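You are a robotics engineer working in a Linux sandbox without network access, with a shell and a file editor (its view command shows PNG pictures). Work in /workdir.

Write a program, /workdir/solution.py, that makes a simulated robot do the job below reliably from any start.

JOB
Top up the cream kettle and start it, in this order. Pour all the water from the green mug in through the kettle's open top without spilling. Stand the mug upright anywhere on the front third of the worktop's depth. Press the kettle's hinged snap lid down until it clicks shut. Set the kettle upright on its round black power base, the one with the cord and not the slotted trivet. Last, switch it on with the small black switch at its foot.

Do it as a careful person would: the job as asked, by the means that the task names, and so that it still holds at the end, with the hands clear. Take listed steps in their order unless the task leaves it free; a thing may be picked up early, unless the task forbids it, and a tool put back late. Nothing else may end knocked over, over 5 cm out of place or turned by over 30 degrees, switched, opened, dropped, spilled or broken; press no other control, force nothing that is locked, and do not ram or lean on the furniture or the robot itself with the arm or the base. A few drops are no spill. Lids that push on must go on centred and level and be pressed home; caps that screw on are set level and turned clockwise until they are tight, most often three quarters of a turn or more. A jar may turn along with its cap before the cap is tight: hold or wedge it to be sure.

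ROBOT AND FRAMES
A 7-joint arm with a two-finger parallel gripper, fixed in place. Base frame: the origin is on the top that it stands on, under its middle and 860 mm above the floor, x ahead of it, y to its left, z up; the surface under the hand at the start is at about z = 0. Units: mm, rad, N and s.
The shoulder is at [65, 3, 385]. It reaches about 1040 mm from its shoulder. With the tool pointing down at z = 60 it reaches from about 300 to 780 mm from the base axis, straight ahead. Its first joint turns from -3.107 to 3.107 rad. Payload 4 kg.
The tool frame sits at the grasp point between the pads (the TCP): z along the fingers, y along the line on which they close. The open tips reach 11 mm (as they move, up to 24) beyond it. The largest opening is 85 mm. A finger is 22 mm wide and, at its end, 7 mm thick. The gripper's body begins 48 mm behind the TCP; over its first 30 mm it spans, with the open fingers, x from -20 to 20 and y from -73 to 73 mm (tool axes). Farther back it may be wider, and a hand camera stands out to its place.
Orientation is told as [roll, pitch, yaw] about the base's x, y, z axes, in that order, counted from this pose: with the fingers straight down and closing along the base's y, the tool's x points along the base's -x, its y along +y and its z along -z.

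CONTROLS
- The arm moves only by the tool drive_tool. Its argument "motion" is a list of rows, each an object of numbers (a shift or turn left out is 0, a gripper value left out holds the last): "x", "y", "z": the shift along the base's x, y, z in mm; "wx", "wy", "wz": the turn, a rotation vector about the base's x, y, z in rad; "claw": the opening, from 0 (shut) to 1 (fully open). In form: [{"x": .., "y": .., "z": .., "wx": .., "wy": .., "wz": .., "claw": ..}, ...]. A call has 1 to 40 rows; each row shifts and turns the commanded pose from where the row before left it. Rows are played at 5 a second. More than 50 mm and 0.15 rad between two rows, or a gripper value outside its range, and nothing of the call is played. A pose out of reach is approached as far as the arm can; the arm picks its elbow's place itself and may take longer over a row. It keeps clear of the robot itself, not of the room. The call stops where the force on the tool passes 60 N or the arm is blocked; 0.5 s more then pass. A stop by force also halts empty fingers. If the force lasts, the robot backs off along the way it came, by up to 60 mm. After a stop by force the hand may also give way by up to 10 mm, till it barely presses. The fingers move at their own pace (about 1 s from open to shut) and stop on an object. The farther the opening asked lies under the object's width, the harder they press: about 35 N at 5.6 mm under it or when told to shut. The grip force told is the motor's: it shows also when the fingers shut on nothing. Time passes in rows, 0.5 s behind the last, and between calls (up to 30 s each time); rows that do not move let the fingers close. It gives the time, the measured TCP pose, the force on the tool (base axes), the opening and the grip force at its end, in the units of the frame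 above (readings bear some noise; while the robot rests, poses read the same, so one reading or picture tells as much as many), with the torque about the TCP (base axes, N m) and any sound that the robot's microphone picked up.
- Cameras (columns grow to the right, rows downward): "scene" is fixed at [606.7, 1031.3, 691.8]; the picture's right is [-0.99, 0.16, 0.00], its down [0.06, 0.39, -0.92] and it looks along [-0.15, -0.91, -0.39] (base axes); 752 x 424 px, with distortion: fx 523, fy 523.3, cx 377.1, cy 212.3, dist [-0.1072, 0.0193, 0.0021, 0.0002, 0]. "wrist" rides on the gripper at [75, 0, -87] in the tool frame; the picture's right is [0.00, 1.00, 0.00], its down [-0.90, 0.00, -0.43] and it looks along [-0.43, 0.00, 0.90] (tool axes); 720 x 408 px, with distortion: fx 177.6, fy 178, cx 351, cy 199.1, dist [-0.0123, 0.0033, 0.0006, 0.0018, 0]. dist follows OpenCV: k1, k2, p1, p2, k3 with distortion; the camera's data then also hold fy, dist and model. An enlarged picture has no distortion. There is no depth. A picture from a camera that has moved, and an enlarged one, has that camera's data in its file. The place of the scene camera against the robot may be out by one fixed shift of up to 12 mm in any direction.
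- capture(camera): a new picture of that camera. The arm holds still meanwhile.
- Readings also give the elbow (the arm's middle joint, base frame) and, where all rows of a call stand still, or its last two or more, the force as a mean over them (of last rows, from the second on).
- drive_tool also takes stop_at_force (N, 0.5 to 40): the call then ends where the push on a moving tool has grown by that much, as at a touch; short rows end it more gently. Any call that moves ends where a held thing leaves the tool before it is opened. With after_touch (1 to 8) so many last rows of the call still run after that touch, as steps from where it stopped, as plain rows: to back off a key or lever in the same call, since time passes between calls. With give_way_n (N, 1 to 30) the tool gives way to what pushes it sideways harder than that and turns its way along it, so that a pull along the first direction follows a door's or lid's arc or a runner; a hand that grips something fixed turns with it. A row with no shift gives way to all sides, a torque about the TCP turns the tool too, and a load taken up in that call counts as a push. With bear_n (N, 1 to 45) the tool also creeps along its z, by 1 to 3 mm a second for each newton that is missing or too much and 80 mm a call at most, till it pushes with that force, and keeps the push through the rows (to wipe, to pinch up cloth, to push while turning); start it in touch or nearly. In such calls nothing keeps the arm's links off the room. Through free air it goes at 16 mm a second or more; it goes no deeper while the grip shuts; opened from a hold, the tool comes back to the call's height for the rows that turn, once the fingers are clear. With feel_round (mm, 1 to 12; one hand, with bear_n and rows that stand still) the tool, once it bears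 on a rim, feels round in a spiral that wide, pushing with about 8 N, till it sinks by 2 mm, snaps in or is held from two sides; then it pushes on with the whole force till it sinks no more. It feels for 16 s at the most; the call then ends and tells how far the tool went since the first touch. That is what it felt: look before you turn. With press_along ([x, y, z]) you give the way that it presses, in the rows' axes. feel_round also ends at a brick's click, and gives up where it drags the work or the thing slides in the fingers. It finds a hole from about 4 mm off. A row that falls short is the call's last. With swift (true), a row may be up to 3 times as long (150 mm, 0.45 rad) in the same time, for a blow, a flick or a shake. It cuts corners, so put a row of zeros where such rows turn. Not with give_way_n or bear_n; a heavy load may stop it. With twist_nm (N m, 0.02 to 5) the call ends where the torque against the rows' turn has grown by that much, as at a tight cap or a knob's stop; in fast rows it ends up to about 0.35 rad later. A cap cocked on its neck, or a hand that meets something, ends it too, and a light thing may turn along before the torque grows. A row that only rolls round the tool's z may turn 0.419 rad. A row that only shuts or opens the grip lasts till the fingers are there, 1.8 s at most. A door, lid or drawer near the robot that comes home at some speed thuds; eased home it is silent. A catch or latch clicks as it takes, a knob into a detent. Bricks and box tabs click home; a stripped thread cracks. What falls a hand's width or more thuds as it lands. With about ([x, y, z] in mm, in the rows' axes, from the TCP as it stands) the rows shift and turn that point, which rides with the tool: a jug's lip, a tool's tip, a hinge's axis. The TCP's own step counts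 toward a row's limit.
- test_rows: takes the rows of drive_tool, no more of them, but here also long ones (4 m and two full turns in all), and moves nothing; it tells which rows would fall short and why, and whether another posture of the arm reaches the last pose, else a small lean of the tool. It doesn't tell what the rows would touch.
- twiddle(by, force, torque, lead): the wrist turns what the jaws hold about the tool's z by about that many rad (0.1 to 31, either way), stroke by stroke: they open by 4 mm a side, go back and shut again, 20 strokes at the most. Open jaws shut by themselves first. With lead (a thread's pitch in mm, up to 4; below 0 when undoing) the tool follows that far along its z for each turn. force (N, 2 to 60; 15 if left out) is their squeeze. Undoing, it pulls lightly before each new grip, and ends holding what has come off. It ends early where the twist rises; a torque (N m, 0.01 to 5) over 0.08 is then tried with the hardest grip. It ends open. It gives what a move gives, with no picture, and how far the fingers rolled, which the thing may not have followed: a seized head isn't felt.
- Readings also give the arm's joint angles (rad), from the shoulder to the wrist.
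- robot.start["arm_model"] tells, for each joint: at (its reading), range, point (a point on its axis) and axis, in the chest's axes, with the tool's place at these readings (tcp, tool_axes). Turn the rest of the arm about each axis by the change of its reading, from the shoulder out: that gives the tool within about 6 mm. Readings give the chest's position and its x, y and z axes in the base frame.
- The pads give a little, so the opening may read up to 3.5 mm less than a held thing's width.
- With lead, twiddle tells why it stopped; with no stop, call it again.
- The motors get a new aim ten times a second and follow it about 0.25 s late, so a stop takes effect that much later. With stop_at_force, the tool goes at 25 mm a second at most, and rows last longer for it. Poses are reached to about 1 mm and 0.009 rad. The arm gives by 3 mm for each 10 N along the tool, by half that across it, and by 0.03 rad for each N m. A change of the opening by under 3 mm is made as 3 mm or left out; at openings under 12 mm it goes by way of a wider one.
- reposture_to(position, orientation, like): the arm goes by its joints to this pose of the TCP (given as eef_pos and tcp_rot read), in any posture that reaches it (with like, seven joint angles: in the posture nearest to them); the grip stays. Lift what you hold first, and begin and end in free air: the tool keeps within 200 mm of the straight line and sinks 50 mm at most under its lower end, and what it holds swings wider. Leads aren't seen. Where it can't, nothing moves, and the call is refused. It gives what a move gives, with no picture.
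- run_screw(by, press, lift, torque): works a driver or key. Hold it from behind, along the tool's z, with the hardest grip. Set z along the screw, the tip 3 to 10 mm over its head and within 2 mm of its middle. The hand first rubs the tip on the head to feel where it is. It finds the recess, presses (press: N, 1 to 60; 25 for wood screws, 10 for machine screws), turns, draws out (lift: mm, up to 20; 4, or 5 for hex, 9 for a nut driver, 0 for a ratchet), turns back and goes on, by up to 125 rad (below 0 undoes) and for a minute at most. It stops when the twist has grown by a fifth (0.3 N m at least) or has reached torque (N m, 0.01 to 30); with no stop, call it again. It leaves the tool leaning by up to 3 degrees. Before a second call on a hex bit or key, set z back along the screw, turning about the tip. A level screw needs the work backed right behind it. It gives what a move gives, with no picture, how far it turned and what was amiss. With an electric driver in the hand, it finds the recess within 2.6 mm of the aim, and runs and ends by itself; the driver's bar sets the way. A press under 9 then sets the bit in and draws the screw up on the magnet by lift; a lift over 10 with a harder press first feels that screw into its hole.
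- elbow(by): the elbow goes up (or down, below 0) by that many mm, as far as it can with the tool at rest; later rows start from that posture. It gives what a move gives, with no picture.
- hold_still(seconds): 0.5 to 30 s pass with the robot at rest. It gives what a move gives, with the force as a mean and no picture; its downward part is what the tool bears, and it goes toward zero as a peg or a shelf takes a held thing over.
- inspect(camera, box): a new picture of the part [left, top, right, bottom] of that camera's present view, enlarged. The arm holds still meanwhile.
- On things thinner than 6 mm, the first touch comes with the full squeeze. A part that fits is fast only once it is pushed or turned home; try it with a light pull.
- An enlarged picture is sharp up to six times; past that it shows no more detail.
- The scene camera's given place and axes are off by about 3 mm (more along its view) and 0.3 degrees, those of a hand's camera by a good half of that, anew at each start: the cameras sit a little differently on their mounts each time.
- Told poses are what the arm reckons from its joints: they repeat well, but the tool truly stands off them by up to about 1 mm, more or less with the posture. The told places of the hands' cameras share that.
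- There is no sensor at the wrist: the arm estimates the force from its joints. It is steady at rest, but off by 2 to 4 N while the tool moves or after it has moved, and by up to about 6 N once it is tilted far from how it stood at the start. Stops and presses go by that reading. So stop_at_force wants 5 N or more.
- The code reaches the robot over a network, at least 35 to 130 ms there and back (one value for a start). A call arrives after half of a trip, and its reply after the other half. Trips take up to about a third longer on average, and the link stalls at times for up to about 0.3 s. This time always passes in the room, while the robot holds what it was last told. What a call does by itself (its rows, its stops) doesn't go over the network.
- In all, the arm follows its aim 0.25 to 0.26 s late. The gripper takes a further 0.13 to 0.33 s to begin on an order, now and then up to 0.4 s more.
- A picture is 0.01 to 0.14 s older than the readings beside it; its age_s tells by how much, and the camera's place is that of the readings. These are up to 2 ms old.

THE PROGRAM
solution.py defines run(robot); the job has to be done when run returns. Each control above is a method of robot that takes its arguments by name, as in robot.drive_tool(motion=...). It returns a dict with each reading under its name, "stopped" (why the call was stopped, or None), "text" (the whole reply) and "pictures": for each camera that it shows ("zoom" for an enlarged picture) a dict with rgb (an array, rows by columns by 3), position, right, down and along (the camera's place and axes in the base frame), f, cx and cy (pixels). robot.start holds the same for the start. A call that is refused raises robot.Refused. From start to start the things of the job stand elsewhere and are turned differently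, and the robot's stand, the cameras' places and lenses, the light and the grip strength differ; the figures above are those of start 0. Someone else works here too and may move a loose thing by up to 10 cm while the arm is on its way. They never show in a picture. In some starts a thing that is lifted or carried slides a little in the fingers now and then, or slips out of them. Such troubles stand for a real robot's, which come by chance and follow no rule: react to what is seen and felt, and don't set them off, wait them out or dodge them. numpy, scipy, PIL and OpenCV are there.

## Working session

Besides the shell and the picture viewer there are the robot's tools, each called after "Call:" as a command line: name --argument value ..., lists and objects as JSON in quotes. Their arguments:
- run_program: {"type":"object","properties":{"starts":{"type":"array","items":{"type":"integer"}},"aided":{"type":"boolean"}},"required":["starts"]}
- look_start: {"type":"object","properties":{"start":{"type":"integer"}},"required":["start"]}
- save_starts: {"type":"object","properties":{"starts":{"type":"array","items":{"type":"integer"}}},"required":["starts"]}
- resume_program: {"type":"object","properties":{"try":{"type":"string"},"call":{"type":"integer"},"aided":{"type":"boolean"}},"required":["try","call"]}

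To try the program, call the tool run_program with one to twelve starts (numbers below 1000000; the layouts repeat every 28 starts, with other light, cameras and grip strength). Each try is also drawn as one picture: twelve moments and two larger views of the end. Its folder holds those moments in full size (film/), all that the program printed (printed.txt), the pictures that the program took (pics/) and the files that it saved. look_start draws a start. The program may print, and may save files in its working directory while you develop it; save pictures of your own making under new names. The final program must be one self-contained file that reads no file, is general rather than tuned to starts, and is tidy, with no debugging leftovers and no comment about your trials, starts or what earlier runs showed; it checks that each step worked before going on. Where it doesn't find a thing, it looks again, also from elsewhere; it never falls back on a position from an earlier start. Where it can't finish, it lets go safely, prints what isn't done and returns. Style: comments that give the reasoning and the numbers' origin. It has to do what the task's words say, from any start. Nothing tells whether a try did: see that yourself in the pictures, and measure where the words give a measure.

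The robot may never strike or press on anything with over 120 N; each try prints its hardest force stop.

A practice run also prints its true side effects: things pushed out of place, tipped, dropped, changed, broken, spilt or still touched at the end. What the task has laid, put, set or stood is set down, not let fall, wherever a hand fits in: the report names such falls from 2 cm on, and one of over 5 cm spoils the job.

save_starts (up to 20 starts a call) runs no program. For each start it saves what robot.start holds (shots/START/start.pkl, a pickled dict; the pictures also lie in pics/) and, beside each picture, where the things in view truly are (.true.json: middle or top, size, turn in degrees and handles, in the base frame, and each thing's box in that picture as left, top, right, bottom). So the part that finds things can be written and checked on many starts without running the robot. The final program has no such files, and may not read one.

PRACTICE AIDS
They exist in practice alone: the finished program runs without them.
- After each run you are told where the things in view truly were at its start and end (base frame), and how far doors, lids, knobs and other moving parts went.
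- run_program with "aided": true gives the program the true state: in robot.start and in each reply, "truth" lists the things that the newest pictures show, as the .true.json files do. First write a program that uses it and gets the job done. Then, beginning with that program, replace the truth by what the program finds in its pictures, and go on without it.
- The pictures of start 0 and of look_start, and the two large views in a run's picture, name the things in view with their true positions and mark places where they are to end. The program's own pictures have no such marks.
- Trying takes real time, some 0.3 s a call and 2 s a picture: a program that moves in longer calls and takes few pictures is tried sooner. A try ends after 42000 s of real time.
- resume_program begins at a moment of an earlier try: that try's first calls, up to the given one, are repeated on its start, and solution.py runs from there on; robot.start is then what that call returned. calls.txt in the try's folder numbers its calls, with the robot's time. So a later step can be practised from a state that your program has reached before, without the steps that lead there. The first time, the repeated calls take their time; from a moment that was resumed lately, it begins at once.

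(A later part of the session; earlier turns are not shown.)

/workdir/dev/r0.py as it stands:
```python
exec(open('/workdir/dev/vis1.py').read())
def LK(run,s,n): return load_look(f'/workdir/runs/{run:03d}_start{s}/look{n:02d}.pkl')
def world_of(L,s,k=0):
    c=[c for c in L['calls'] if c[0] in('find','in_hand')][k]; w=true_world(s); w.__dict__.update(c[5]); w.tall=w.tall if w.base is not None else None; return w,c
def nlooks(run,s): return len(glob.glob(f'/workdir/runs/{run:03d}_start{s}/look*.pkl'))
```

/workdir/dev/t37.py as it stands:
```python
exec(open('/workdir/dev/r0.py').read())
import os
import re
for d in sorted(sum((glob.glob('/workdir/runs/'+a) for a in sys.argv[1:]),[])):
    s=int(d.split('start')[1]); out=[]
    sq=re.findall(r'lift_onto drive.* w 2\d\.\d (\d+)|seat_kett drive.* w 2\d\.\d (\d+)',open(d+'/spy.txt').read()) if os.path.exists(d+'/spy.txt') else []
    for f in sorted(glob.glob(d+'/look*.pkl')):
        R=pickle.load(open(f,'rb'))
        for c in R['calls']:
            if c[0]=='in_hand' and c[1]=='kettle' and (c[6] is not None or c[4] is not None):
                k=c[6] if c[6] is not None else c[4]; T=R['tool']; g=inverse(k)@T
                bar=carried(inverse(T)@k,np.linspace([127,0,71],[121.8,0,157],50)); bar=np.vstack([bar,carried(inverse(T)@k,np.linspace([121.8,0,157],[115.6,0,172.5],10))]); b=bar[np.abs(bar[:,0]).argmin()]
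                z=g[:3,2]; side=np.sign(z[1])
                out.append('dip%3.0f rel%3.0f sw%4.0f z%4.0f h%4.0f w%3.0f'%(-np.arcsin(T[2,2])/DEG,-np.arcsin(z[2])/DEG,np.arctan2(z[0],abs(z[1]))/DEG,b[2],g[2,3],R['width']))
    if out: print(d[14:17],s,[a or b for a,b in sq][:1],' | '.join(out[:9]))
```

Call:
run_program --starts '[684,686,687,688,689,690,691,692,693,694,695,696]' --aided true

```text
start 684: the program ran to its end; ended at 253 s after 146 calls; force stops 0; side effects: none; picture: runs/068_start684/film.png
truly, at the start (base frame, mm): mug middle [297.0, 53.0, 48.0], turned -103.0 degrees; kettle middle [650.0, -21.0, 98.0], turned 164.0 degrees; kettle lid middle [629.0, -16.0, 256.0], turned to 81.9 degrees (shut 0.0, open 82.0); kettle base top [717.0, -496.0, 17.0], turned 180.0 degrees; kettle switch middle [654.0, 78.0, 22.0], turned to -0.0 degrees (shut 0.0, open 14.0)
truly, at the end (base frame, mm): mug middle [301.0, -38.0, 48.0], turned -86.0 degrees; kettle middle [690.0, -509.0, 114.0], turned -157.0 degrees; kettle lid middle [716.0, -498.0, 215.0], turned to -0.0 degrees (shut 0.0, open 82.0); kettle base top [717.0, -496.0, 17.0], turned 180.0 degrees; kettle switch middle [631.0, -431.0, 29.0], turned to 14.0 degrees (shut 0.0, open 14.0); aubergine middle [519.0, -350.0, 62.0], turned -168.0 degrees; kettle base middle [717.0, -496.0, 12.0], turned 160.0 degrees; aubergine middle [499.0, -235.0, 63.0], turned 172.0 degrees; kettle base plug middle [550.0, -631.0, 160.0], turned 180.0 degrees; wooden board middle [470.0, -290.0, 11.0], turned -177.0 degrees; kettle base cord middle [575.0, -604.0, 38.0]; trivet middle [420.0, -525.0, 9.0], turned 180.0 degrees; onion middle [345.0, -350.0, 61.0], turned 180.0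 degrees; garlic bulb middle [340.0, -240.0, 48.0], turned 180.0 degrees; top wide drawer middle [612.0, -96.0, -128.0], slid to 0.0 (shut 0.0, open 380.0)
truly, parts that move: kettle lid turns from 0 (shut) to 82 (open) degrees: 81.9 at the start, -0 to 81.9 on the way, -0 at the end; kettle switch turns from 0 (shut) to 14 (open) degrees: -0 at the start, -0 to 14 on the way, 14 at the end; top wide drawer slides from 0 (shut) to 380 (open) mm: 0 at the start, 0 to 0 on the way, 0 at the end; kitchen scale tare button slides from 0 (shut) to 2 (open) mm: -0 at the start, -0 to -0 on the way, -0 at the end
Done.
calls 146 real 1614 cpu 25

start 686: the program ran to its end; ended at 241 s after 139 calls; force stops 0; side effects: none; picture: runs/068_start686/film.png
truly, at the start (base frame, mm): mug middle [358.0, 16.0, 48.0], turned 100.0 degrees; kettle middle [720.0, -12.0, 98.0], turned 174.0 degrees; kettle lid middle [698.0, -10.0, 256.0], turned to 81.9 degrees (shut 0.0, open 82.0); kettle base top [717.0, -496.0, 17.0], turned 180.0 degrees; kettle switch middle [706.0, 86.0, 22.0], turned to -0.0 degrees (shut 0.0, open 14.0); tumbler middle [400.0, -560.0, 626.0], turned 180.0 degrees; mug middle [260.0, -560.0, 628.0], turned 155.0 degrees; aubergine middle [499.0, -235.0, 63.0], turned 172.0 degrees
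truly, at the end (base frame, mm): mug middle [357.0, -4.0, 48.0], turned 96.0 degrees; kettle middle [689.0, -511.0, 114.0], turned -157.0 degrees; worktop top [64.0, -32.0, 0.0], turned 180.0 degrees; kettle lid middle [715.0, -500.0, 215.0], turned to -0.0 degrees (shut 0.0, open 82.0); kettle base top [717.0, -496.0, 17.0], turned 180.0 degrees; kettle switch middle [630.0, -433.0, 29.0], turned to 14.0 degrees (shut 0.0, open 14.0); aubergine middle [519.0, -350.0, 62.0], turned -168.0 degrees; kettle base middle [717.0, -496.0, 12.0], turned 160.0 degrees; aubergine middle [499.0, -235.0, 63.0], turned 172.0 degrees; kettle base plug middle [550.0, -631.0, 160.0], turned 180.0 degrees; wooden board middle [470.0, -290.0, 11.0], turned -177.0 degrees; kettle base cord middle [575.0, -604.0, 38.0]; trivet middle [420.0, -525.0, 9.0], turned 180.0 degrees; onion middle [345.0, -350.0, 61.0], turned 180.0 degrees; garlic bulb middle [340.0, -240.0, 48.0], turned 180.0 degrees; top wide drawer middle [612.0, -96.0, -128.0], slid to 0.0 (shut 0.0, open 380.0)
truly, parts that move: kettle lid turns from 0 (shut) to 82 (open) degrees: 81.9 at the start, -0 to 81.9 on the way, -0 at the end; kettle switch turns from 0 (shut) to 14 (open) degrees: -0 at the start, -0 to 14 on the way, 14 at the end; top wide drawer slides from 0 (shut) to 380 (open) mm: 0 at the start, 0 to 0 on the way, 0 at the end; kitchen scale tare button slides from 0 (shut) to 2 (open) mm: -0 at the start, -0 to -0 on the way, -0 at the end
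Done.
calls 139 real 1650 cpu 23

start 687: the program ran to its end; ended at 281 s after 149 calls; force stops 0; side effects: none; picture: runs/068_start687/film.png
truly, at the start (base frame, mm): mug middle [398.0, -1.0, 48.0], turned -101.0 degrees; kettle middle [625.0, -12.0, 98.0], turned -7.0 degrees; worktop top [114.0, -32.0, 0.0], turned -180.0 degrees; kettle lid middle [647.0, -14.0, 256.0], turned to 81.9 degrees (shut 0.0, open 82.0); kettle base top [767.0, -496.0, 17.0], turned -180.0 degrees; kettle switch middle [637.0, -111.0, 22.0], turned to -0.0 degrees (shut 0.0, open 14.0); tumbler middle [450.0, -560.0, 626.0], turned 180.0 degrees; mug middle [310.0, -560.0, 628.0], turned 155.0 degrees
truly, at the end (base frame, mm): mug middle [216.0, -30.0, 48.0], turned -141.0 degrees; kettle middle [740.0, -509.0, 114.0], turned -161.0 degrees; worktop top [114.0, -32.0, 0.0], turned -180.0 degrees; kettle lid middle [766.0, -500.0, 215.0], turned to -0.0 degrees (shut 0.0, open 82.0); kettle switch middle [686.0, -426.0, 29.0], turned to 14.0 degrees (shut 0.0, open 14.0); aubergine middle [570.0, -350.0, 62.0], turned -168.0 degrees; kettle base middle [767.0, -496.0, 12.0], turned 160.0 degrees; aubergine middle [549.0, -235.0, 63.0], turned 172.0 degrees; wooden board middle [520.0, -290.0, 11.0], turned -177.0 degrees; kettle base plug middle [600.0, -631.0, 160.0], turned -180.0 degrees; kettle base cord middle [625.0, -604.0, 38.0]; trivet middle [470.0, -525.0, 9.0], turned -180.0 degrees; onion middle [395.0, -350.0, 61.0], turned -180.0 degrees; garlic bulb middle [390.0, -240.0, 48.0], turned -180.0 degrees; top wide drawer middle [662.0, -96.0, -128.0], slid to 0.0 (shut 0.0, open 380.0)
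truly, parts that move: kettle lid turns from 0 (shut) to 82 (open) degrees: 81.9 at the start, -0 to 81.9 on the way, -0 at the end; kettle switch turns from 0 (shut) to 14 (open) degrees: -0 at the start, -0 to 14 on the way, 14 at the end; top wide drawer slides from 0 (shut) to 380 (open) mm: 0 at the start, 0 to 0 on the way, 0 at the end; kitchen scale tare button slides from 0 (shut) to 2 (open) mm: -0 at the start, -0 to -0 on the way, -0 at the end
Done.
calls 149 real 1567 cpu 36

start 688: the program ran to its end; ended at 265 s after 146 calls; force stops 0; side effects: none; picture: runs/068_start688/film.png
truly, at the start (base frame, mm): mug middle [305.0, 18.0, 48.0], turned -47.0 degrees; kettle middle [573.0, 8.0, 98.0], turned -7.0 degrees; kettle lid middle [595.0, 6.0, 256.0], turned to 81.9 degrees (shut 0.0, open 82.0); kettle base top [717.0, -496.0, 17.0], turned -180.0 degrees; kettle switch middle [586.0, -90.0, 22.0], turned to -0.0 degrees (shut 0.0, open 14.0)
truly, at the end (base frame, mm): mug middle [247.0, -36.0, 48.0], turned -61.0 degrees; kettle middle [688.0, -507.0, 114.0], turned -161.0 degrees; kettle lid middle [714.0, -498.0, 215.0], turned to -0.0 degrees (shut 0.0, open 82.0); kettle switch middle [635.0, -424.0, 29.0], turned to 14.0 degrees (shut 0.0, open 14.0); aubergine middle [520.0, -350.0, 62.0], turned -168.0 degrees; kettle base middle [717.0, -496.0, 12.0], turned 160.0 degrees; aubergine middle [499.0, -235.0, 63.0], turned 172.0 degrees; wooden board middle [470.0, -290.0, 11.0], turned -177.0 degrees; kettle base plug middle [550.0, -631.0, 160.0], turned -180.0 degrees; kettle base cord middle [575.0, -604.0, 38.0]; trivet middle [420.0, -525.0, 9.0], turned -180.0 degrees; onion middle [345.0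, -350.0, 61.0], turned -180.0 degrees; garlic bulb middle [340.0, -240.0, 48.0], turned -180.0 degrees; top wide drawer middle [612.0, -96.0, -128.0], slid to 0.0 (shut 0.0, open 380.0)
truly, parts that move: kettle lid turns from 0 (shut) to 82 (open) degrees: 81.9 at the start, -0 to 81.9 on the way, -0 at the end; kettle switch turns from 0 (shut) to 14 (open) degrees: -0 at the start, -0 to 14 on the way, 14 at the end; top wide drawer slides from 0 (shut) to 380 (open) mm: 0 at the start, 0 to 0 on the way, 0 at the end; kitchen scale tare button slides from 0 (shut) to 2 (open) mm: -0 at the start, -0 to -0 on the way, -0 at the end
Done.
calls 146 real 1610 cpu 26

start 689: the program ran to its end; ended at 235 s after 138 calls; force stops 0; side effects: none; picture: runs/068_start689/film.png
truly, at the start (base frame, mm): mug middle [426.0, 13.0, 48.0], turned 118.0 degrees; kettle middle [732.0, 41.0, 98.0], turned -178.0 degrees; worktop top [114.0, -32.0, 0.0], turned 180.0 degrees; kettle lid middle [710.0, 40.0, 256.0], turned to 81.9 degrees (shut 0.0, open 82.0); kettle base top [767.0, -496.0, 17.0], turned 180.0 degrees; kettle switch middle [705.0, 137.0, 22.0], turned to -0.0 degrees (shut 0.0, open 14.0); mug middle [310.0, -560.0, 628.0], turned 155.0 degrees; tumbler middle [450.0, -560.0, 626.0], turned 180.0 degrees
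truly, at the end (base frame, mm): mug middle [372.0, -8.0, 48.0], turned 111.0 degrees; kettle middle [741.0, -505.0, 114.0], turned -161.0 degrees; worktop top [114.0, -32.0, 0.0], turned 180.0 degrees; kettle lid middle [768.0, -496.0, 215.0], turned to -0.0 degrees (shut 0.0, open 82.0); kettle base top [767.0, -496.0, 17.0], turned 180.0 degrees; kettle switch middle [687.0, -423.0, 29.0], turned to 14.0 degrees (shut 0.0, open 14.0); aubergine middle [569.0, -350.0, 62.0], turned -168.0 degrees; kettle base middle [767.0, -496.0, 12.0], turned 160.0 degrees; aubergine middle [549.0, -235.0, 63.0], turned 172.0 degrees; wooden board middle [520.0, -290.0, 11.0], turned -177.0 degrees; kettle base plug middle [600.0, -631.0, 160.0], turned 180.0 degrees; kettle base cord middle [625.0, -604.0, 38.0]; trivet middle [470.0, -525.0, 9.0], turned 180.0 degrees; onion middle [395.0, -350.0, 61.0], turned 180.0 degrees; garlic bulb middle [390.0, -240.0, 48.0], turned 180.0 degrees; top wide drawer middle [662.0, -96.0, -128.0], slid to 0.0 (shut 0.0, open 380.0)
truly, parts that move: kettle lid turns from 0 (shut) to 82 (open) degrees: 81.9 at the start, -0 to 81.9 on the way, -0 at the end; kettle switch turns from 0 (shut) to 14 (open) degrees: -0 at the start, -0 to 14 on the way, 14 at the end; top wide drawer slides from 0 (shut) to 380 (open) mm: 0 at the start, 0 to 0 on the way, 0 at the end; kitchen scale tare button slides from 0 (shut) to 2 (open) mm: -0 at the start, -0 to -0 on the way, -0 at the end
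Done.
calls 138 real 1674 cpu 24

start 690: the program ran to its end; ended at 391 s after 216 calls; force stops 0; side effects: none; picture: runs/068_start690/film.png
truly, at the start (base frame, mm): mug middle [419.0, -43.0, 48.0], turned 65.0 degrees; kettle middle [687.0, 4.0, 98.0], turned -56.0 degrees; worktop top [115.0, -32.0, 0.0], turned 180.0 degrees; kettle lid middle [700.0, -14.0, 256.0], turned to 81.9 degrees (shut 0.0, open 82.0); kettle base top [817.0, -482.0, 17.0], turned -158.0 degrees; kettle switch middle [620.0, -70.0, 22.0], turned to -0.0 degrees (shut 0.0, open 14.0)
truly, at the end (base frame, mm): mug middle [304.0, -17.0, 48.0], turned 8.0 degrees; kettle middle [793.0, -494.0, 114.0], turned -156.0 degrees; worktop top [115.0, -32.0, 0.0], turned 180.0 degrees; kettle lid middle [819.0, -483.0, 215.0], turned to -0.0 degrees (shut 0.0, open 82.0); kettle base top [817.0, -482.0, 17.0], turned -158.0 degrees; kettle switch middle [733.0, -416.0, 29.0], turned to 14.0 degrees (shut 0.0, open 14.0); aubergine middle [570.0, -350.0, 62.0], turned -168.0 degrees; kettle base middle [817.0, -482.0, 12.0], turned -178.0 degrees; kettle base cord middle [686.0, -605.0, 51.0]; kettle base plug middle [600.0, -631.0, 160.0], turned 180.0 degrees; aubergine middle [549.0, -235.0, 63.0], turned 172.0 degrees; wooden board middle [520.0, -290.0, 11.0], turned -177.0 degrees; trivet middle [470.0, -525.0, 9.0], turned 180.0 degrees; onion middle [395.0, -350.0, 61.0], turned -180.0 degrees; garlic bulb middle [390.0, -240.0, 48.0], turned -180.0 degrees; top wide drawer middle [663.0, -96.0, -128.0], slid to 0.0 (shut 0.0, open 380.0)
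truly, parts that move: kettle lid turns from 0 (shut) to 82 (open) degrees: 81.9 at the start, -0 to 81.9 on the way, -0 at the end; kettle switch turns from 0 (shut) to 14 (open) degrees: -0 at the start, -0 to 14 on the way, 14 at the end; top wide drawer slides from 0 (shut) to 380 (open) mm: 0 at the start, 0 to 0 on the way, 0 at the end; kitchen scale tare button slides from 0 (shut) to 2 (open) mm: -0 at the start, -0 to -0 on the way, -0 at the end
Trying to pour the water: the mug was not tipped far enough to be empty.
Done.
calls 216 real 2385 cpu 38

start 691: the program ran to its end; ended at 359 s after 206 calls; force stops 0; side effects: none; picture: runs/068_start691/film.png
truly, at the start (base frame, mm): mug middle [415.0, -69.0, 48.0], turned -58.0 degrees; kettle middle [634.0, 3.0, 98.0], turned 141.0 degrees; worktop top [114.0, -32.0, 0.0], turned 180.0 degrees; kettle lid middle [616.0, 16.0, 256.0], turned to 81.9 degrees (shut 0.0, open 82.0); kettle base top [767.0, -496.0, 17.0], turned 180.0 degrees; kettle switch middle [676.0, 93.0, 22.0], turned to -0.0 degrees (shut 0.0, open 14.0); mug middle [310.0, -560.0, 628.0], turned 155.0 degrees; tumbler middle [450.0, -560.0, 626.0], turned 180.0 degrees
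truly, at the end (base frame, mm): mug middle [263.0, -35.0, 48.0], turned -70.0 degrees; kettle middle [738.0, -505.0, 114.0], turned -161.0 degrees; worktop top [114.0, -32.0, 0.0], turned 180.0 degrees; kettle lid middle [765.0, -496.0, 215.0], turned to -0.0 degrees (shut 0.0, open 82.0); kettle base top [767.0, -496.0, 17.0], turned 180.0 degrees; kettle switch middle [684.0, -423.0, 29.0], turned to 14.0 degrees (shut 0.0, open 14.0); aubergine middle [569.0, -350.0, 62.0], turned -168.0 degrees; kettle base middle [767.0, -496.0, 12.0], turned 160.0 degrees; aubergine middle [549.0, -235.0, 63.0], turned 172.0 degrees; wooden board middle [520.0, -290.0, 11.0], turned -177.0 degrees; kettle base plug middle [600.0, -631.0, 160.0], turned 180.0 degrees; kettle base cord middle [625.0, -604.0, 38.0]; trivet middle [470.0, -525.0, 9.0], turned 180.0 degrees; onion middle [395.0, -350.0, 61.0], turned 180.0 degrees; garlic bulb middle [390.0, -240.0, 48.0], turned 180.0 degrees; top wide drawer middle [662.0, -96.0, -128.0], slid to 0.0 (shut 0.0, open 380.0)
truly, parts that move: kettle lid turns from 0 (shut) to 82 (open) degrees: 81.9 at the start, -0 to 81.9 on the way, -0 at the end; kettle switch turns from 0 (shut) to 14 (open) degrees: -0 at the start, -0 to 14 on the way, 14 at the end; top wide drawer slides from 0 (shut) to 380 (open) mm: 0 at the start, 0 to 0 on the way, 0 at the end; kitchen scale tare button slides from 0 (shut) to 2 (open) mm: -0 at the start, -0 to -0 on the way, -0 at the end
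Trying to pour the water: a move was stopped: stopped in row 5: the held thing left the tool; the commanded pose is now the measured one.
Trying to pour the water: the mug has slid in the fingers.
Done.
calls 206 real 1731 cpu 27

start 692: the program ran to its end; ended at 244 s after 142 calls; force stops 0; side effects: none; picture: runs/068_start692/film.png
truly, at the start (base frame, mm): mug middle [322.0, 37.0, 48.0], turned -160.0 degrees; kettle middle [557.0, 2.0, 98.0], turned -45.0 degrees; kettle lid middle [573.0, -13.0, 256.0], turned to 81.9 degrees (shut 0.0, open 82.0); kettle base top [667.0, -496.0, 17.0], turned 180.0 degrees; kettle switch middle [507.0, -84.0, 22.0], turned to -0.0 degrees (shut 0.0, open 14.0); tumbler middle [350.0, -560.0, 626.0], turned 180.0 degrees; mug middle [210.0, -560.0, 628.0], turned 155.0 degrees
truly, at the end (base frame, mm): mug middle [230.0, -24.0, 48.0], turned -169.0 degrees; kettle middle [641.0, -509.0, 114.0], turned -161.0 degrees; kettle lid middle [668.0, -500.0, 215.0], turned to -0.0 degrees (shut 0.0, open 82.0); kettle base top [667.0, -496.0, 17.0], turned 180.0 degrees; kettle switch middle [588.0, -426.0, 29.0], turned to 14.0 degrees (shut 0.0, open 14.0); aubergine middle [469.0, -350.0, 62.0], turned -168.0 degrees; kettle base middle [667.0, -496.0, 12.0], turned 160.0 degrees; aubergine middle [449.0, -235.0, 63.0], turned 172.0 degrees; wooden board middle [420.0, -290.0, 11.0], turned -177.0 degrees; kettle base plug middle [500.0, -631.0, 160.0], turned 180.0 degrees; kettle base cord middle [525.0, -604.0, 38.0]; trivet middle [370.0, -525.0, 9.0], turned 180.0 degrees; onion middle [295.0, -350.0, 61.0], turned 180.0 degrees; garlic bulb middle [290.0, -240.0, 48.0], turned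 180.0 degrees; top wide drawer middle [562.0, -96.0, -128.0], slid to 0.0 (shut 0.0, open 380.0)
truly, parts that move: kettle lid turns from 0 (shut) to 82 (open) degrees: 81.9 at the start, -0 to 81.9 on the way, -0 at the end; kettle switch turns from 0 (shut) to 14 (open) degrees: -0 at the start, -0 to 14 on the way, 14 at the end; top wide drawer slides from 0 (shut) to 380 (open) mm: 0 at the start, 0 to 0 on the way, 0 at the end; kitchen scale tare button slides from 0 (shut) to 2 (open) mm: -0 at the start, -0 to -0 on the way, -0 at the end
Done.
calls 142 real 1496 cpu 24

start 693: the program ran to its end; ended at 239 s after 141 calls; force stops 0; side effects: none; picture: runs/068_start693/film.png
truly, at the start (base frame, mm): mug middle [170.0, -224.0, 48.0], turned -98.0 degrees; kettle middle [391.0, -357.0, 98.0], turned 141.0 degrees; kettle lid middle [373.0, -344.0, 256.0], turned to 81.9 degrees (shut 0.0, open 82.0); kettle base top [121.0, -822.0, 17.0], turned 135.0 degrees; kettle switch middle [432.0, -267.0, 22.0], turned to -0.0 degrees (shut 0.0, open 14.0); tumbler middle [-148.0, -643.0, 626.0], turned 135.0 degrees; mug middle [-247.0, -544.0, 628.0], turned 110.0 degrees; onion middle [-39.0, -456.0, 61.0], turned 135.0 degrees; garlic bulb middle [35.0, -375.0, 48.0], turned 135.0 degrees; aubergine middle [151.0, -484.0, 63.0], turned 127.0 degrees; aubergine middle [84.0, -580.0, 62.0], turned 147.0 degrees; wooden board middle [92.0, -502.0, 11.0], turned 138.0 degrees
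truly, at the end (base frame, mm): mug middle [154.0, -207.0, 48.0], turned -122.0 degrees; kettle middle [93.0, -805.0, 114.0], turned 149.0 degrees; kettle lid middle [117.0, -820.0, 215.0], turned to -0.0 degrees (shut 0.0, open 82.0); kettle base top [121.0, -822.0, 17.0], turned 135.0 degrees; kettle switch middle [122.0, -711.0, 29.0], turned to 14.0 degrees (shut 0.0, open 14.0); aubergine middle [84.0, -580.0, 62.0], turned 147.0 degrees; kettle base middle [121.0, -822.0, 12.0], turned 115.0 degrees; aubergine middle [151.0, -484.0, 63.0], turned 127.0 degrees; wooden board middle [92.0, -502.0, 11.0], turned 138.0 degrees; kettle base plug middle [-93.0, -800.0, 160.0], turned 135.0 degrees; kettle base cord middle [-56.0, -799.0, 38.0]; trivet middle [-110.0, -633.0, 9.0], turned 135.0 degrees; onion middle [-39.0, -456.0, 61.0], turned 135.0 degrees; garlic bulb middle [35.0, -375.0, 48.0], turned 135.0 degrees; top wide drawer middle [330.0, -466.0, -128.0], slid to 0.0 (shut 0.0, open 380.0)
truly, parts that move: kettle lid turns from 0 (shut) to 82 (open) degrees: 81.9 at the start, -0 to 81.9 on the way, -0 at the end; kettle switch turns from 0 (shut) to 14 (open) degrees: -0 at the start, -0 to 14 on the way, 14 at the end; top wide drawer slides from 0 (shut) to 380 (open) mm: 0 at the start, 0 to 0 on the way, 0 at the end; kitchen scale tare button slides from 0 (shut) to 2 (open) mm: -0 at the start, -0 to -0 on the way, -0 at the end
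Trying to pour the water: the worktop's corner is not seen.
Done.
calls 141 real 1638 cpu 26

start 694: the program ran to its end; ended at 348 s after 190 calls; force stops 0; side effects: none; picture: runs/068_start694/film.png
truly, at the start (base frame, mm): mug middle [308.0, 22.0, 48.0], turned -38.0 degrees; kettle middle [523.0, -4.0, 98.0], turned 79.0 degrees; kettle lid middle [527.0, 17.0, 256.0], turned to 81.9 degrees (shut 0.0, open 82.0); kettle base top [667.0, -496.0, 17.0], turned 180.0 degrees; kettle switch middle [622.0, 1.0, 22.0], turned to -0.0 degrees (shut 0.0, open 14.0); aubergine middle [449.0, -235.0, 63.0], turned 172.0 degrees
truly, at the end (base frame, mm): mug middle [256.0, -35.0, 48.0], turned -66.0 degrees; kettle middle [641.0, -515.0, 114.0], turned -148.0 degrees; kettle lid middle [665.0, -501.0, 215.0], turned to -0.0 degrees (shut 0.0, open 82.0); kettle switch middle [570.0, -446.0, 29.0], turned to 14.0 degrees (shut 0.0, open 14.0); aubergine middle [469.0, -350.0, 62.0], turned -168.0 degrees; kettle base middle [667.0, -496.0, 12.0], turned 160.0 degrees; aubergine middle [449.0, -235.0, 63.0], turned 172.0 degrees; kettle base plug middle [500.0, -631.0, 160.0], turned 180.0 degrees; kettle base cord middle [525.0, -604.0, 38.0]; wooden board middle [420.0, -290.0, 11.0], turned -177.0 degrees; trivet middle [370.0, -525.0, 9.0], turned 180.0 degrees; onion middle [295.0, -350.0, 61.0], turned 180.0 degrees; garlic bulb middle [290.0, -240.0, 48.0], turned 180.0 degrees; top wide drawer middle [562.0, -96.0, -128.0], slid to 0.0 (shut 0.0, open 380.0)
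truly, parts that move: kettle lid turns from 0 (shut) to 82 (open) degrees: 81.9 at the start, -0 to 81.9 on the way, -0 at the end; kettle switch turns from 0 (shut) to 14 (open) degrees: -0 at the start, -0 to 14 on the way, 14 at the end; kitchen scale tare button slides from 0 (shut) to 2 (open) mm: -0 at the start, -0 to -0 on the way, -0 at the end; top wide drawer slides from 0 (shut) to 380 (open) mm: 0 at the start, 0 to 0 on the way, 0 at the end
Trying to pour the water: a move was stopped: stopped in row 3: the force on the tool changed by as much as was asked; the commanded pose now lies on the row's line, as far along as the tool got.
Done.
calls 190 real 1733 cpu 56

start 695: the program ran to its end; ended at 263 s after 156 calls; force stops 0; side effects: none; picture: runs/068_start695/film.png
truly, at the start (base frame, mm): mug middle [358.0, -68.0, 48.0], turned -17.0 degrees; kettle middle [600.0, 4.0, 98.0], turned -99.0 degrees; kettle lid middle [597.0, -18.0, 256.0], turned to 81.9 degrees (shut 0.0, open 82.0); kettle base top [717.0, -496.0, 17.0], turned 180.0 degrees; kettle switch middle [501.0, -5.0, 22.0], turned to -0.0 degrees (shut 0.0, open 14.0); aubergine middle [499.0, -235.0, 63.0], turned 172.0 degrees; garlic bulb middle [340.0, -240.0, 48.0], turned 180.0 degrees
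truly, at the end (base frame, mm): mug middle [239.0, -37.0, 48.0], turned -84.0 degrees; kettle middle [688.0, -508.0, 114.0], turned -162.0 degrees; kettle lid middle [714.0, -500.0, 215.0], turned to -0.0 degrees (shut 0.0, open 82.0); kettle base top [717.0, -496.0, 17.0], turned 180.0 degrees; kettle switch middle [635.0, -425.0, 29.0], turned to 14.0 degrees (shut 0.0, open 14.0); aubergine middle [519.0, -350.0, 62.0], turned -168.0 degrees; kettle base middle [717.0, -496.0, 12.0], turned 160.0 degrees; aubergine middle [499.0, -235.0, 63.0], turned 172.0 degrees; wooden board middle [470.0, -290.0, 11.0], turned -177.0 degrees; kettle base plug middle [550.0, -631.0, 160.0], turned 180.0 degrees; kettle base cord middle [575.0, -604.0, 38.0]; trivet middle [420.0, -525.0, 9.0], turned 180.0 degrees; onion middle [345.0, -350.0, 61.0], turned 180.0 degrees; garlic bulb middle [340.0, -240.0, 48.0], turned 180.0 degrees; top wide drawer middle [612.0, -96.0, -128.0], slid to 0.0 (shut 0.0, open 380.0)
truly, parts that move: kettle lid turns from 0 (shut) to 82 (open) degrees: 81.9 at the start, -0 to 81.9 on the way, -0 at the end; kettle switch turns from 0 (shut) to 14 (open) degrees: -0 at the start, -0 to 14 on the way, 14 at the end; kitchen scale tare button slides from 0 (shut) to 2 (open) mm: -0 at the start, -0 to -0 on the way, -0 at the end; top wide drawer slides from 0 (shut) to 380 (open) mm: 0 at the start, 0 to 0 on the way, 0 at the end
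Done.
calls 156 real 1532 cpu 24

start 696: the program ran to its end; ended at 336 s after 183 calls; force stops 0; side effects: none; picture: runs/068_start696/film.png
truly, at the start (base frame, mm): mug middle [343.0, 12.0, 48.0], turned -105.0 degrees; kettle middle [578.0, -22.0, 98.0], turned -12.0 degrees; kettle lid middle [599.0, -26.0, 256.0], turned to 81.9 degrees (shut 0.0, open 82.0); kettle base top [717.0, -496.0, 17.0], turned -180.0 degrees; kettle switch middle [580.0, -121.0, 22.0], turned to -0.0 degrees (shut 0.0, open 14.0)
truly, at the end (base frame, mm): mug middle [240.0, -35.0, 48.0], turned -70.0 degrees; kettle middle [689.0, -510.0, 114.0], turned -155.0 degrees; kettle lid middle [715.0, -499.0, 215.0], turned to -0.0 degrees (shut 0.0, open 82.0); kettle switch middle [627.0, -434.0, 29.0], turned to 14.0 degrees (shut 0.0, open 14.0); aubergine middle [520.0, -350.0, 62.0], turned -168.0 degrees; kettle base middle [717.0, -496.0, 12.0], turned 160.0 degrees; aubergine middle [499.0, -235.0, 63.0], turned 172.0 degrees; kettle base plug middle [550.0, -631.0, 160.0], turned -180.0 degrees; wooden board middle [470.0, -290.0, 11.0], turned -177.0 degrees; kettle base cord middle [575.0, -604.0, 38.0]; trivet middle [420.0, -525.0, 9.0], turned -180.0 degrees; onion middle [345.0, -350.0, 61.0], turned -180.0 degrees; garlic bulb middle [340.0, -240.0, 48.0], turned -180.0 degrees; top wide drawer middle [612.0, -96.0, -128.0], slid to 0.0 (shut 0.0, open 380.0)
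truly, parts that move: kettle lid turns from 0 (shut) to 82 (open) degrees: 81.9 at the start, -0 to 81.9 on the way, -0 at the end; kettle switch turns from 0 (shut) to 14 (open) degrees: -0 at the start, -0 to 14 on the way, 14 at the end; kitchen scale tare button slides from 0 (shut) to 2 (open) mm: -0 at the start, -0 to -0 on the way, -0 at the end; top wide drawer slides from 0 (shut) to 380 (open) mm: 0 at the start, 0 to 0 on the way, 0 at the end
Done.
calls 183 real 1743 cpu 38
```

```bash
cd /workdir && for s in 690 691 694; do echo ==== $s; grep -n -B14 -A10 TROUBLE runs/068_start$s/spy.txt | cut -c1-230; done
```

```text
==== 690
19-  30 pour drive 61.0 [412 -57 403] F [-2  0 -5] w 78.8 26   [(mug, [[418, -44, 382], 65, 1])]
20-    LOOK 6 call 32 pour>check_hold>look
21-    in_hand mug at [410 -61 335] chg [ 0 -1  0] [-1  0  0] ERR [1 0 0] [-1 -1  1] q 0.34 [1043  167] 0.1s tilt 1
22-    plan plan pour 1.65 0.3s
23-  33 pour drive 65.6 [662  65 403] F [-2  4 -5] w 78.8 27   [(mug, [[652, 75, 383], 132, 0])]
24-    LOOK 7 call 35 pour>check_hold>look
25-    in_hand mug at [664  62 335] chg [0 0 0] [0 0 0] ERR [-1  1 -1] [0 0 1] q 0.35 [1050  154] 0.1s tilt 0
26-  36 pour drive 69.3 [662  66 396] F [-2  3 -4] w 78.8 27   [(mug, [[650, 87, 390], 142, 45])]
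27-    LOOK 8 call 38 pour>check_hold>look
28-    in_hand mug at [655 113 346] chg [0 2 1] [1 0 0] ERR [-1  2  1] [2 0 1] q 0.33 [1039  287] 0.1s tilt 46
29-  39 pour drive 74.1 [665  45 365] F [ 2  4 -9] w 77.2 23   [(mug, [[661, 70, 371], 163, 83])]
30-  40 run hold_ 77.2 [664  45 364] F [ 1  6 -9] w 77.2 23   
31-    LOOK 9 call 42 run>pour>look
32-    in_hand mug at [670 115 348] chg [ 15   7 -42] [-31   0 -11] ERR [-1  1  0] [ 0 -7  2] q 0.27 [956 306] 0.6s tilt 83
33:    TROUBLE the mug was not tipped far enough to be empty
34-  43 retreat drive 84.3 [662  64 403] F [-2  2 -3] w 77.2 23   [(mug, [[664, 59, 378], 126, 33])]
35-    LOOK 10 call 45 run>free_hand>look
36-    in_hand mug at [687  25 348] chg [-1  1  0] [0 0 0] ERR [-1  0 -1] [-3  5  5] q 0.34 [947 283] 0.1s tilt 33
37-    plan plan put_down 1.94 0.7s
38-  46 put_down drive 87.9 [682  32 420] F [-1  2 -4] w 77.2 23   [(mug, [[676, 39, 397], 127, 1])]
39-  47 put_down drive 93.5 [324 -18 419] F [-1 -1 -3] w 77.2 23   [(mug, [[333, -13, 395], 23, 1])]
40-    LOOK 11 call 49 free_hand>put_down>look
41-    in_hand mug at [316 -21 348] chg [1 0 1] [ 0 -1  0] ERR [1 1 0] [1 0 7] q 0.38 [956 431] 0.1s tilt 1
42-  50 carry drive 98.2 [324 -17  96] F [-1  0 -2] w 77.2 23   [(mug, [[334, -13, 72], 23, 1])]
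43-    LOOK 12 call 52 free_hand>put_down>look
==== 691
6-    LOOK 3 call 8 run>survey>look
7-    find mug at [408 -56   0] chg - ERR [ 4 -3  0] [ 0  0 -1] q 0.31 [750 356] 2.5s lid 82
8-    find kettle at [660 -18   0] chg - ERR [ 1 -1  0] [0 0 0] q 0.40 [1143 1303] 3.5s lid 82
9-    plan make_ready pour 1.13 2.0s
10-    LOOK 4 call 13 pour>come_to>look
11-    find mug at [406 -57   0] chg [-2  0  0] [0 0 0] ERR [ 2 -4  0] [ 0  0 -1] q 0.45 [698  21] 0.1s lid 82
12-  14 grasp drive 20.9 [435  26  84] F [1 0 0] w 85.2 0   
13-  15 grasp drive 25.2 [408 -52  49] F [2 2 1] w 85.2 0   
14-  16 pour drive 26.9 [408 -53  50] F [1 1 1] w 76.0 21   [(mug, [[417, -70, 48], -58, 0])]
15-  17 pour drive 28.7 [408 -52  74] F [ 2  0 -4] w 76.0 21   [(mug, [[416, -69, 72], -58, 0])]
16-  18 look captu [(mug, [[416, -69, 73], -58, 0])]
17-    LOOK 5 call 19 pour>check_hold>look
18-    in_hand mug at [406 -58  26] chg [ 0 -3  1] [-3  1  0] ERR [ 0 -5  0] [-3  1 -1] q 0.25 [883   0] 0.6s tilt 3
19-  20 pour drive 31.3 [408 -52 161] F [4 0 0] w 16.5 1 stopped in row 5: the held thing left the tool; the commande  [(mug, [[411, -79, 48], -57, 0])]
20:    TROUBLE a move was stopped: stopped in row 5: the held thing left the tool; the commanded pose is now the measured one
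21-  21 free_hand drive 34.3 [435  27 215] F [2 0 0] w 0.0 16   
22-    plan plan view 0.85 0.0s
23-  30 view drive 53.7 [ 616 -102  506] F [0 0 0] w 85.2 0   
24-    LOOK 6 call 32 run>run>survey
25-    room [ 1.7 -2.8 -0.4]
26-    LOOK 7 call 34 run>survey>look
27-    find mug at [401 -63   0] chg [-6 -7  0] [0 0 2] ERR [0 0 0] [0 0 0] q 0.36 [666 358] 0.1s lid 82
28-    find kettle at [657 -16   0] chg [-3  2  0] [0 0 0] ERR [-2  1  0] [0 0 0] q 0.39 [ 836 1296] 0.2s lid 82
29-    plan make_ready pour 1.21 1.5s
30-    LOOK 8 call 43 pour>come_to>look
31-    find mug at [402 -67   0] chg [ 1 -4  0] [0 0 1] ERR [ 1 -4  0] [0 0 1] q 0.44 [615 173] 0.1s lid 82
32-  44 grasp drive 75.1 [412  25  71] F [3 1 0] w 85.2 0   
33-  45 grasp drive 79.3 [402 -63  50] F [ 3  0 -1] w 85.2 0   
34-  46 pour drive 81.2 [403 -62  50] F [4 0 0] w 78.0 21   [(mug, [[412, -80, 48], -57, 0])]
35-  47 pour drive 84.1 [402 -62  76] F [2 1 3] w 79.2 22   [(mug, [[412, -77, 48], -55, 0])]
36-    LOOK 9 call 49 pour>check_hold>look
37-    in_hand mug at [402 -65   1] chg [  0   2 -26] [-2  1  0] ERR [ 0 -3  0] [-2  1 -1] q 0.29 [922  14] 0.6s tilt 2
38:    TROUBLE the mug has slid in the fingers
39-    LOOK 10 call 51 run>free_hand>look
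40-    in_hand mug at [401 -65   1] chg [ 0 -1  0] [0 0 0] ERR [ 0 -4  0] [-2  1 -1] q 0.29 [921  22] 0.1s tilt 3
41-  52 free_hand drive 87.0 [403 -62  76] F [ 3  1 -3] w 79.2 21 stopped in row 5: the force on the tool changed by as much a  [(mug, [[413, -76, 48], -55, 0])]
42-  53 set_down drive 88.2 [403 -62  76] F [3 0 0] w 85.2 0   
43-  54 let_go drive 92.4 [412  25  98] F [4 0 1] w 85.2 0   
44-    plan plan view 1.03 0.0s
45-    LOOK 11 call 64 run>run>survey
46-    room [ 1.7 -1.3 -0.4]
47-    LOOK 12 call 66 run>survey>look
48-    find mug at [401 -61   0] chg [0 3 0] [0 0 1] ERR [-1 -1  0] [0 0 0] q 0.35 [680 370] 0.1s lid 82
==== 694
2-    room [-2.3 -4.9 -0.1]
3-    plan plan view 0.87 0.0s
4-    LOOK 2 call 7 run>run>survey
5-    room [ 2.7 -3.1 -0.4]
6-    LOOK 3 call 9 run>survey>look
7-    find mug at [296  32   0] chg - ERR [ 3 -2  0] [   0    0 -173] q 0.28 [452 421] 2.4s lid 82
8-    find kettle at [517 -37   0] chg - ERR [ 1 -2  0] [0 0 0] q 0.42 [ 872 1246] 3.3s lid 82
9-    plan make_ready pour 1.92 11.8s
10-    plan make_ready pour 1.17 0.1s
11-    plan make_ready pour None 4.1s
12-    LOOK 4 call 19 pour>come_to>look
13-    find mug at [293  35   0] chg [-3  3  0] [0 0 0] ERR [0 1 0] [   0    0 -172] q 0.28 [1090  416] 0.1s lid 82
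14-  20 grasp drive 47.6 [305 -41 120] F [ 1 -1 -1] w 85.2 0   
15-  21 grasp drive 50.3 [302  -8  97] F [ 1 -1 -1] w 85.2 0 stopped in row 3: the force on the tool changed by as much a  [(mug, [[306, 24, 48], -36, 0])]
16:    TROUBLE a move was stopped: stopped in row 3: the force on the tool changed by as much as was asked; the commanded pose now lies on the row's line, as far along as the tool got
17-  22 retreat drive 51.9 [305 -42 119] F [ 0 -1 -1] w 85.2 0   [(mug, [[305, 24, 48], -36, 0])]
18-    plan plan view 0.87 0.0s
19-    LOOK 5 call 26 run>run>survey
20-    room [ 1.  -1.7 -0.3]
21-    LOOK 6 call 28 run>survey>look
22-    find mug at [288  36   0] chg [-5  1  0] [  0   0 175] ERR [-2  1  0] [0 0 1] q 0.28 [730 437] 2.2s lid 82
23-    find kettle at [515 -34   0] chg [-3  3  0] [ 0  0 -1] ERR [-2  1  0] [0 0 0] q 0.42 [ 792 1272] 0.1s lid 82
24-    plan make_ready pour 2.36 3.8s
25-    plan make_ready pour 0.57 0.1s
26-    plan make_ready pour 1.31 2.9s
```

```bash
cd /workdir && export OMP_NUM_THREADS=1 OPENBLAS_NUM_THREADS=1 && python3 dev/t37.py '068*' 2>&1 | cut -c1-220 | head -90
```

```text
068 684 ['25'] dip 18 rel 18 sw   1 z   0 h 109 w 46 | dip 18 rel 18 sw   1 z   0 h 109 w 46 | dip 18 rel 18 sw   1 z  -1 h 110 w 47 | dip 18 rel 18 sw   1 z   0 h 109 w 47 | dip 18 rel 18 sw   1 z  -0 h 110 w 47
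068 686 ['30'] dip 18 rel 18 sw   1 z  -0 h 109 w 46 | dip 18 rel 18 sw   0 z  -1 h 109 w 46 | dip 18 rel 18 sw   1 z  -1 h 109 w 46 | dip 18 rel 18 sw   0 z  -2 h 110 w 46 | dip 18 rel 18 sw   1 z  -2 h 110 w 47
068 687 ['26'] dip 18 rel 18 sw   1 z  -1 h 109 w 44 | dip 18 rel 18 sw   1 z  -1 h 109 w 45 | dip 18 rel 18 sw  -0 z  -2 h 110 w 45 | dip 18 rel 18 sw   0 z  -2 h 115 w 46 | dip 18 rel 18 sw   1 z  -2 h 114 w 46
068 688 ['36'] dip 22 rel 22 sw   2 z   0 h 106 w 44 | dip 22 rel 22 sw   1 z   1 h 106 w 44 | dip 22 rel 22 sw   1 z   0 h 107 w 44 | dip 22 rel 22 sw   1 z   0 h 107 w 45 | dip 22 rel 22 sw   1 z   0 h 107 w 45
068 689 ['21'] dip 18 rel 18 sw   1 z   2 h 108 w 49 | dip 19 rel 19 sw   1 z   2 h 108 w 49 | dip 18 rel 18 sw   2 z   2 h 108 w 49 | dip 18 rel 18 sw   2 z   1 h 108 w 49 | dip 19 rel 19 sw   1 z   2 h 109 w 49
068 690 ['27'] dip 19 rel 18 sw   0 z  -1 h 109 w 46 | dip 18 rel 18 sw   1 z  -0 h 109 w 46 | dip 18 rel 18 sw   0 z  -1 h 109 w 46 | dip 18 rel 18 sw   1 z  -1 h 109 w 46 | dip 17 rel 18 sw   2 z  -1 h 109 w 46
068 691 ['21'] dip 18 rel 18 sw   1 z  -1 h 109 w 49 | dip 18 rel 18 sw   1 z  -2 h 109 w 49 | dip 19 rel 18 sw   1 z  -2 h 109 w 49 | dip 18 rel 17 sw   1 z  -1 h 109 w 49 | dip 17 rel 18 sw   1 z  -2 h 110 w 49
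068 692 ['24'] dip 22 rel 22 sw   2 z   1 h 105 w 47 | dip 22 rel 22 sw   1 z  -1 h 106 w 48 | dip 22 rel 22 sw   1 z  -0 h 106 w 48 | dip 22 rel 22 sw   0 z  -1 h 109 w 48 | dip 22 rel 22 sw   1 z  -1 h 110 w 48
068 693 ['22'] dip 22 rel 22 sw   2 z   2 h 105 w 48 | dip 22 rel 23 sw   2 z   1 h 105 w 48 | dip 23 rel 23 sw   1 z   2 h 104 w 48 | dip 22 rel 23 sw   1 z   2 h 106 w 49 | dip 22 rel 22 sw   1 z   1 h 105 w 49
068 694 ['41'] dip 22 rel 22 sw   2 z   0 h 105 w 44 | dip 23 rel 22 sw   2 z  -0 h 104 w 44 | dip 22 rel 23 sw   1 z  -1 h 105 w 44 | dip 22 rel 22 sw   1 z  -0 h 108 w 44 | dip 23 rel 23 sw   0 z  -1 h 112 w 44
068 695 ['33'] dip 18 rel 18 sw   2 z   1 h 109 w 45 | dip 18 rel 18 sw   2 z   2 h 109 w 45 | dip 19 rel 19 sw   1 z   2 h 109 w 45 | dip 18 rel 18 sw   1 z   2 h 110 w 45 | dip 19 rel 19 sw   1 z   2 h 110 w 45
068 696 ['24'] dip 22 rel 22 sw   2 z  -4 h 104 w 46 | dip 22 rel 22 sw   2 z  -3 h 105 w 46 | dip 23 rel 23 sw   1 z  -3 h 105 w 46 | dip 21 rel 22 sw   2 z  -3 h 104 w 47 | dip 22 rel 22 sw   2 z  -4 h 105 w 47
```

```bash
cd /workdir && export OMP_NUM_THREADS=1 OPENBLAS_NUM_THREADS=1 && cat dev/lk.py && cat dev/looks.py && python3 dev/lk.py view/a.png runs/068_start694:3 runs/068_start694:4 && sed -n 26,70p runs/068_start694/spy.txt | cut -c1-200
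```

```text
import sys,pickle,cv2,numpy as np
sys.path.insert(0,'/workdir/dev'); from mont import mont
ims=[]
for a in sys.argv[2:]:
    d,n=a.split(':'); L=pickle.load(open(f'/workdir/runs/{d}/look{int(n):02d}.pkl','rb'))
    for c in ('wrist','scene'):
        im=cv2.imdecode(L['pics'][c]['rgb'],1)[...,::-1].copy(); ims.append(im)
mont(ims,sys.argv[1],2,360)
import pickle,cv2,glob,numpy as np
def load_look(f):
    L=pickle.load(open(f,'rb'))
    for p in L['pics'].values(): p['rgb']=cv2.imdecode(p['rgb'],1)
    return L
if __name__=='__main__':
    import sys; sys.path.insert(0,'/workdir/dev'); import mont
    ims=[]
    for f in sorted(glob.glob(sys.argv[1]+'/look*.pkl')):
        L=load_look(f); im=L['pics'][sys.argv[2]]['rgb'][:,:,::-1].copy()
        cv2.putText(im,f[-6:-4]+' '+'>'.join(L['by'][-3:])+' '+','.join(c[0]+':'+str(c[1])[:6] if c[0] in('find','in_hand') else c[0] for c in L['calls'])[:40],(4,20),0,.6,(0,255,255),1); ims.append(im)
    mont.mont(ims,'/tmp/a.png',4,270)Traceback (most recent call last):
  File "/workdir/dev/lk.py", line 5, in <module>
    d,n=a.split(':'); L=pickle.load(open(f'/workdir/runs/{d}/look{int(n):02d}.pkl','rb'))
                                    ~~~~^^^^^^^^^^^^^^^^^^^^^^^^^^^^^^^^^^^^^^^^^^^^^^^^
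FileNotFoundError: [Errno 2] No such file or directory: '/workdir/runs/runs/068_start694/look03.pkl'
```

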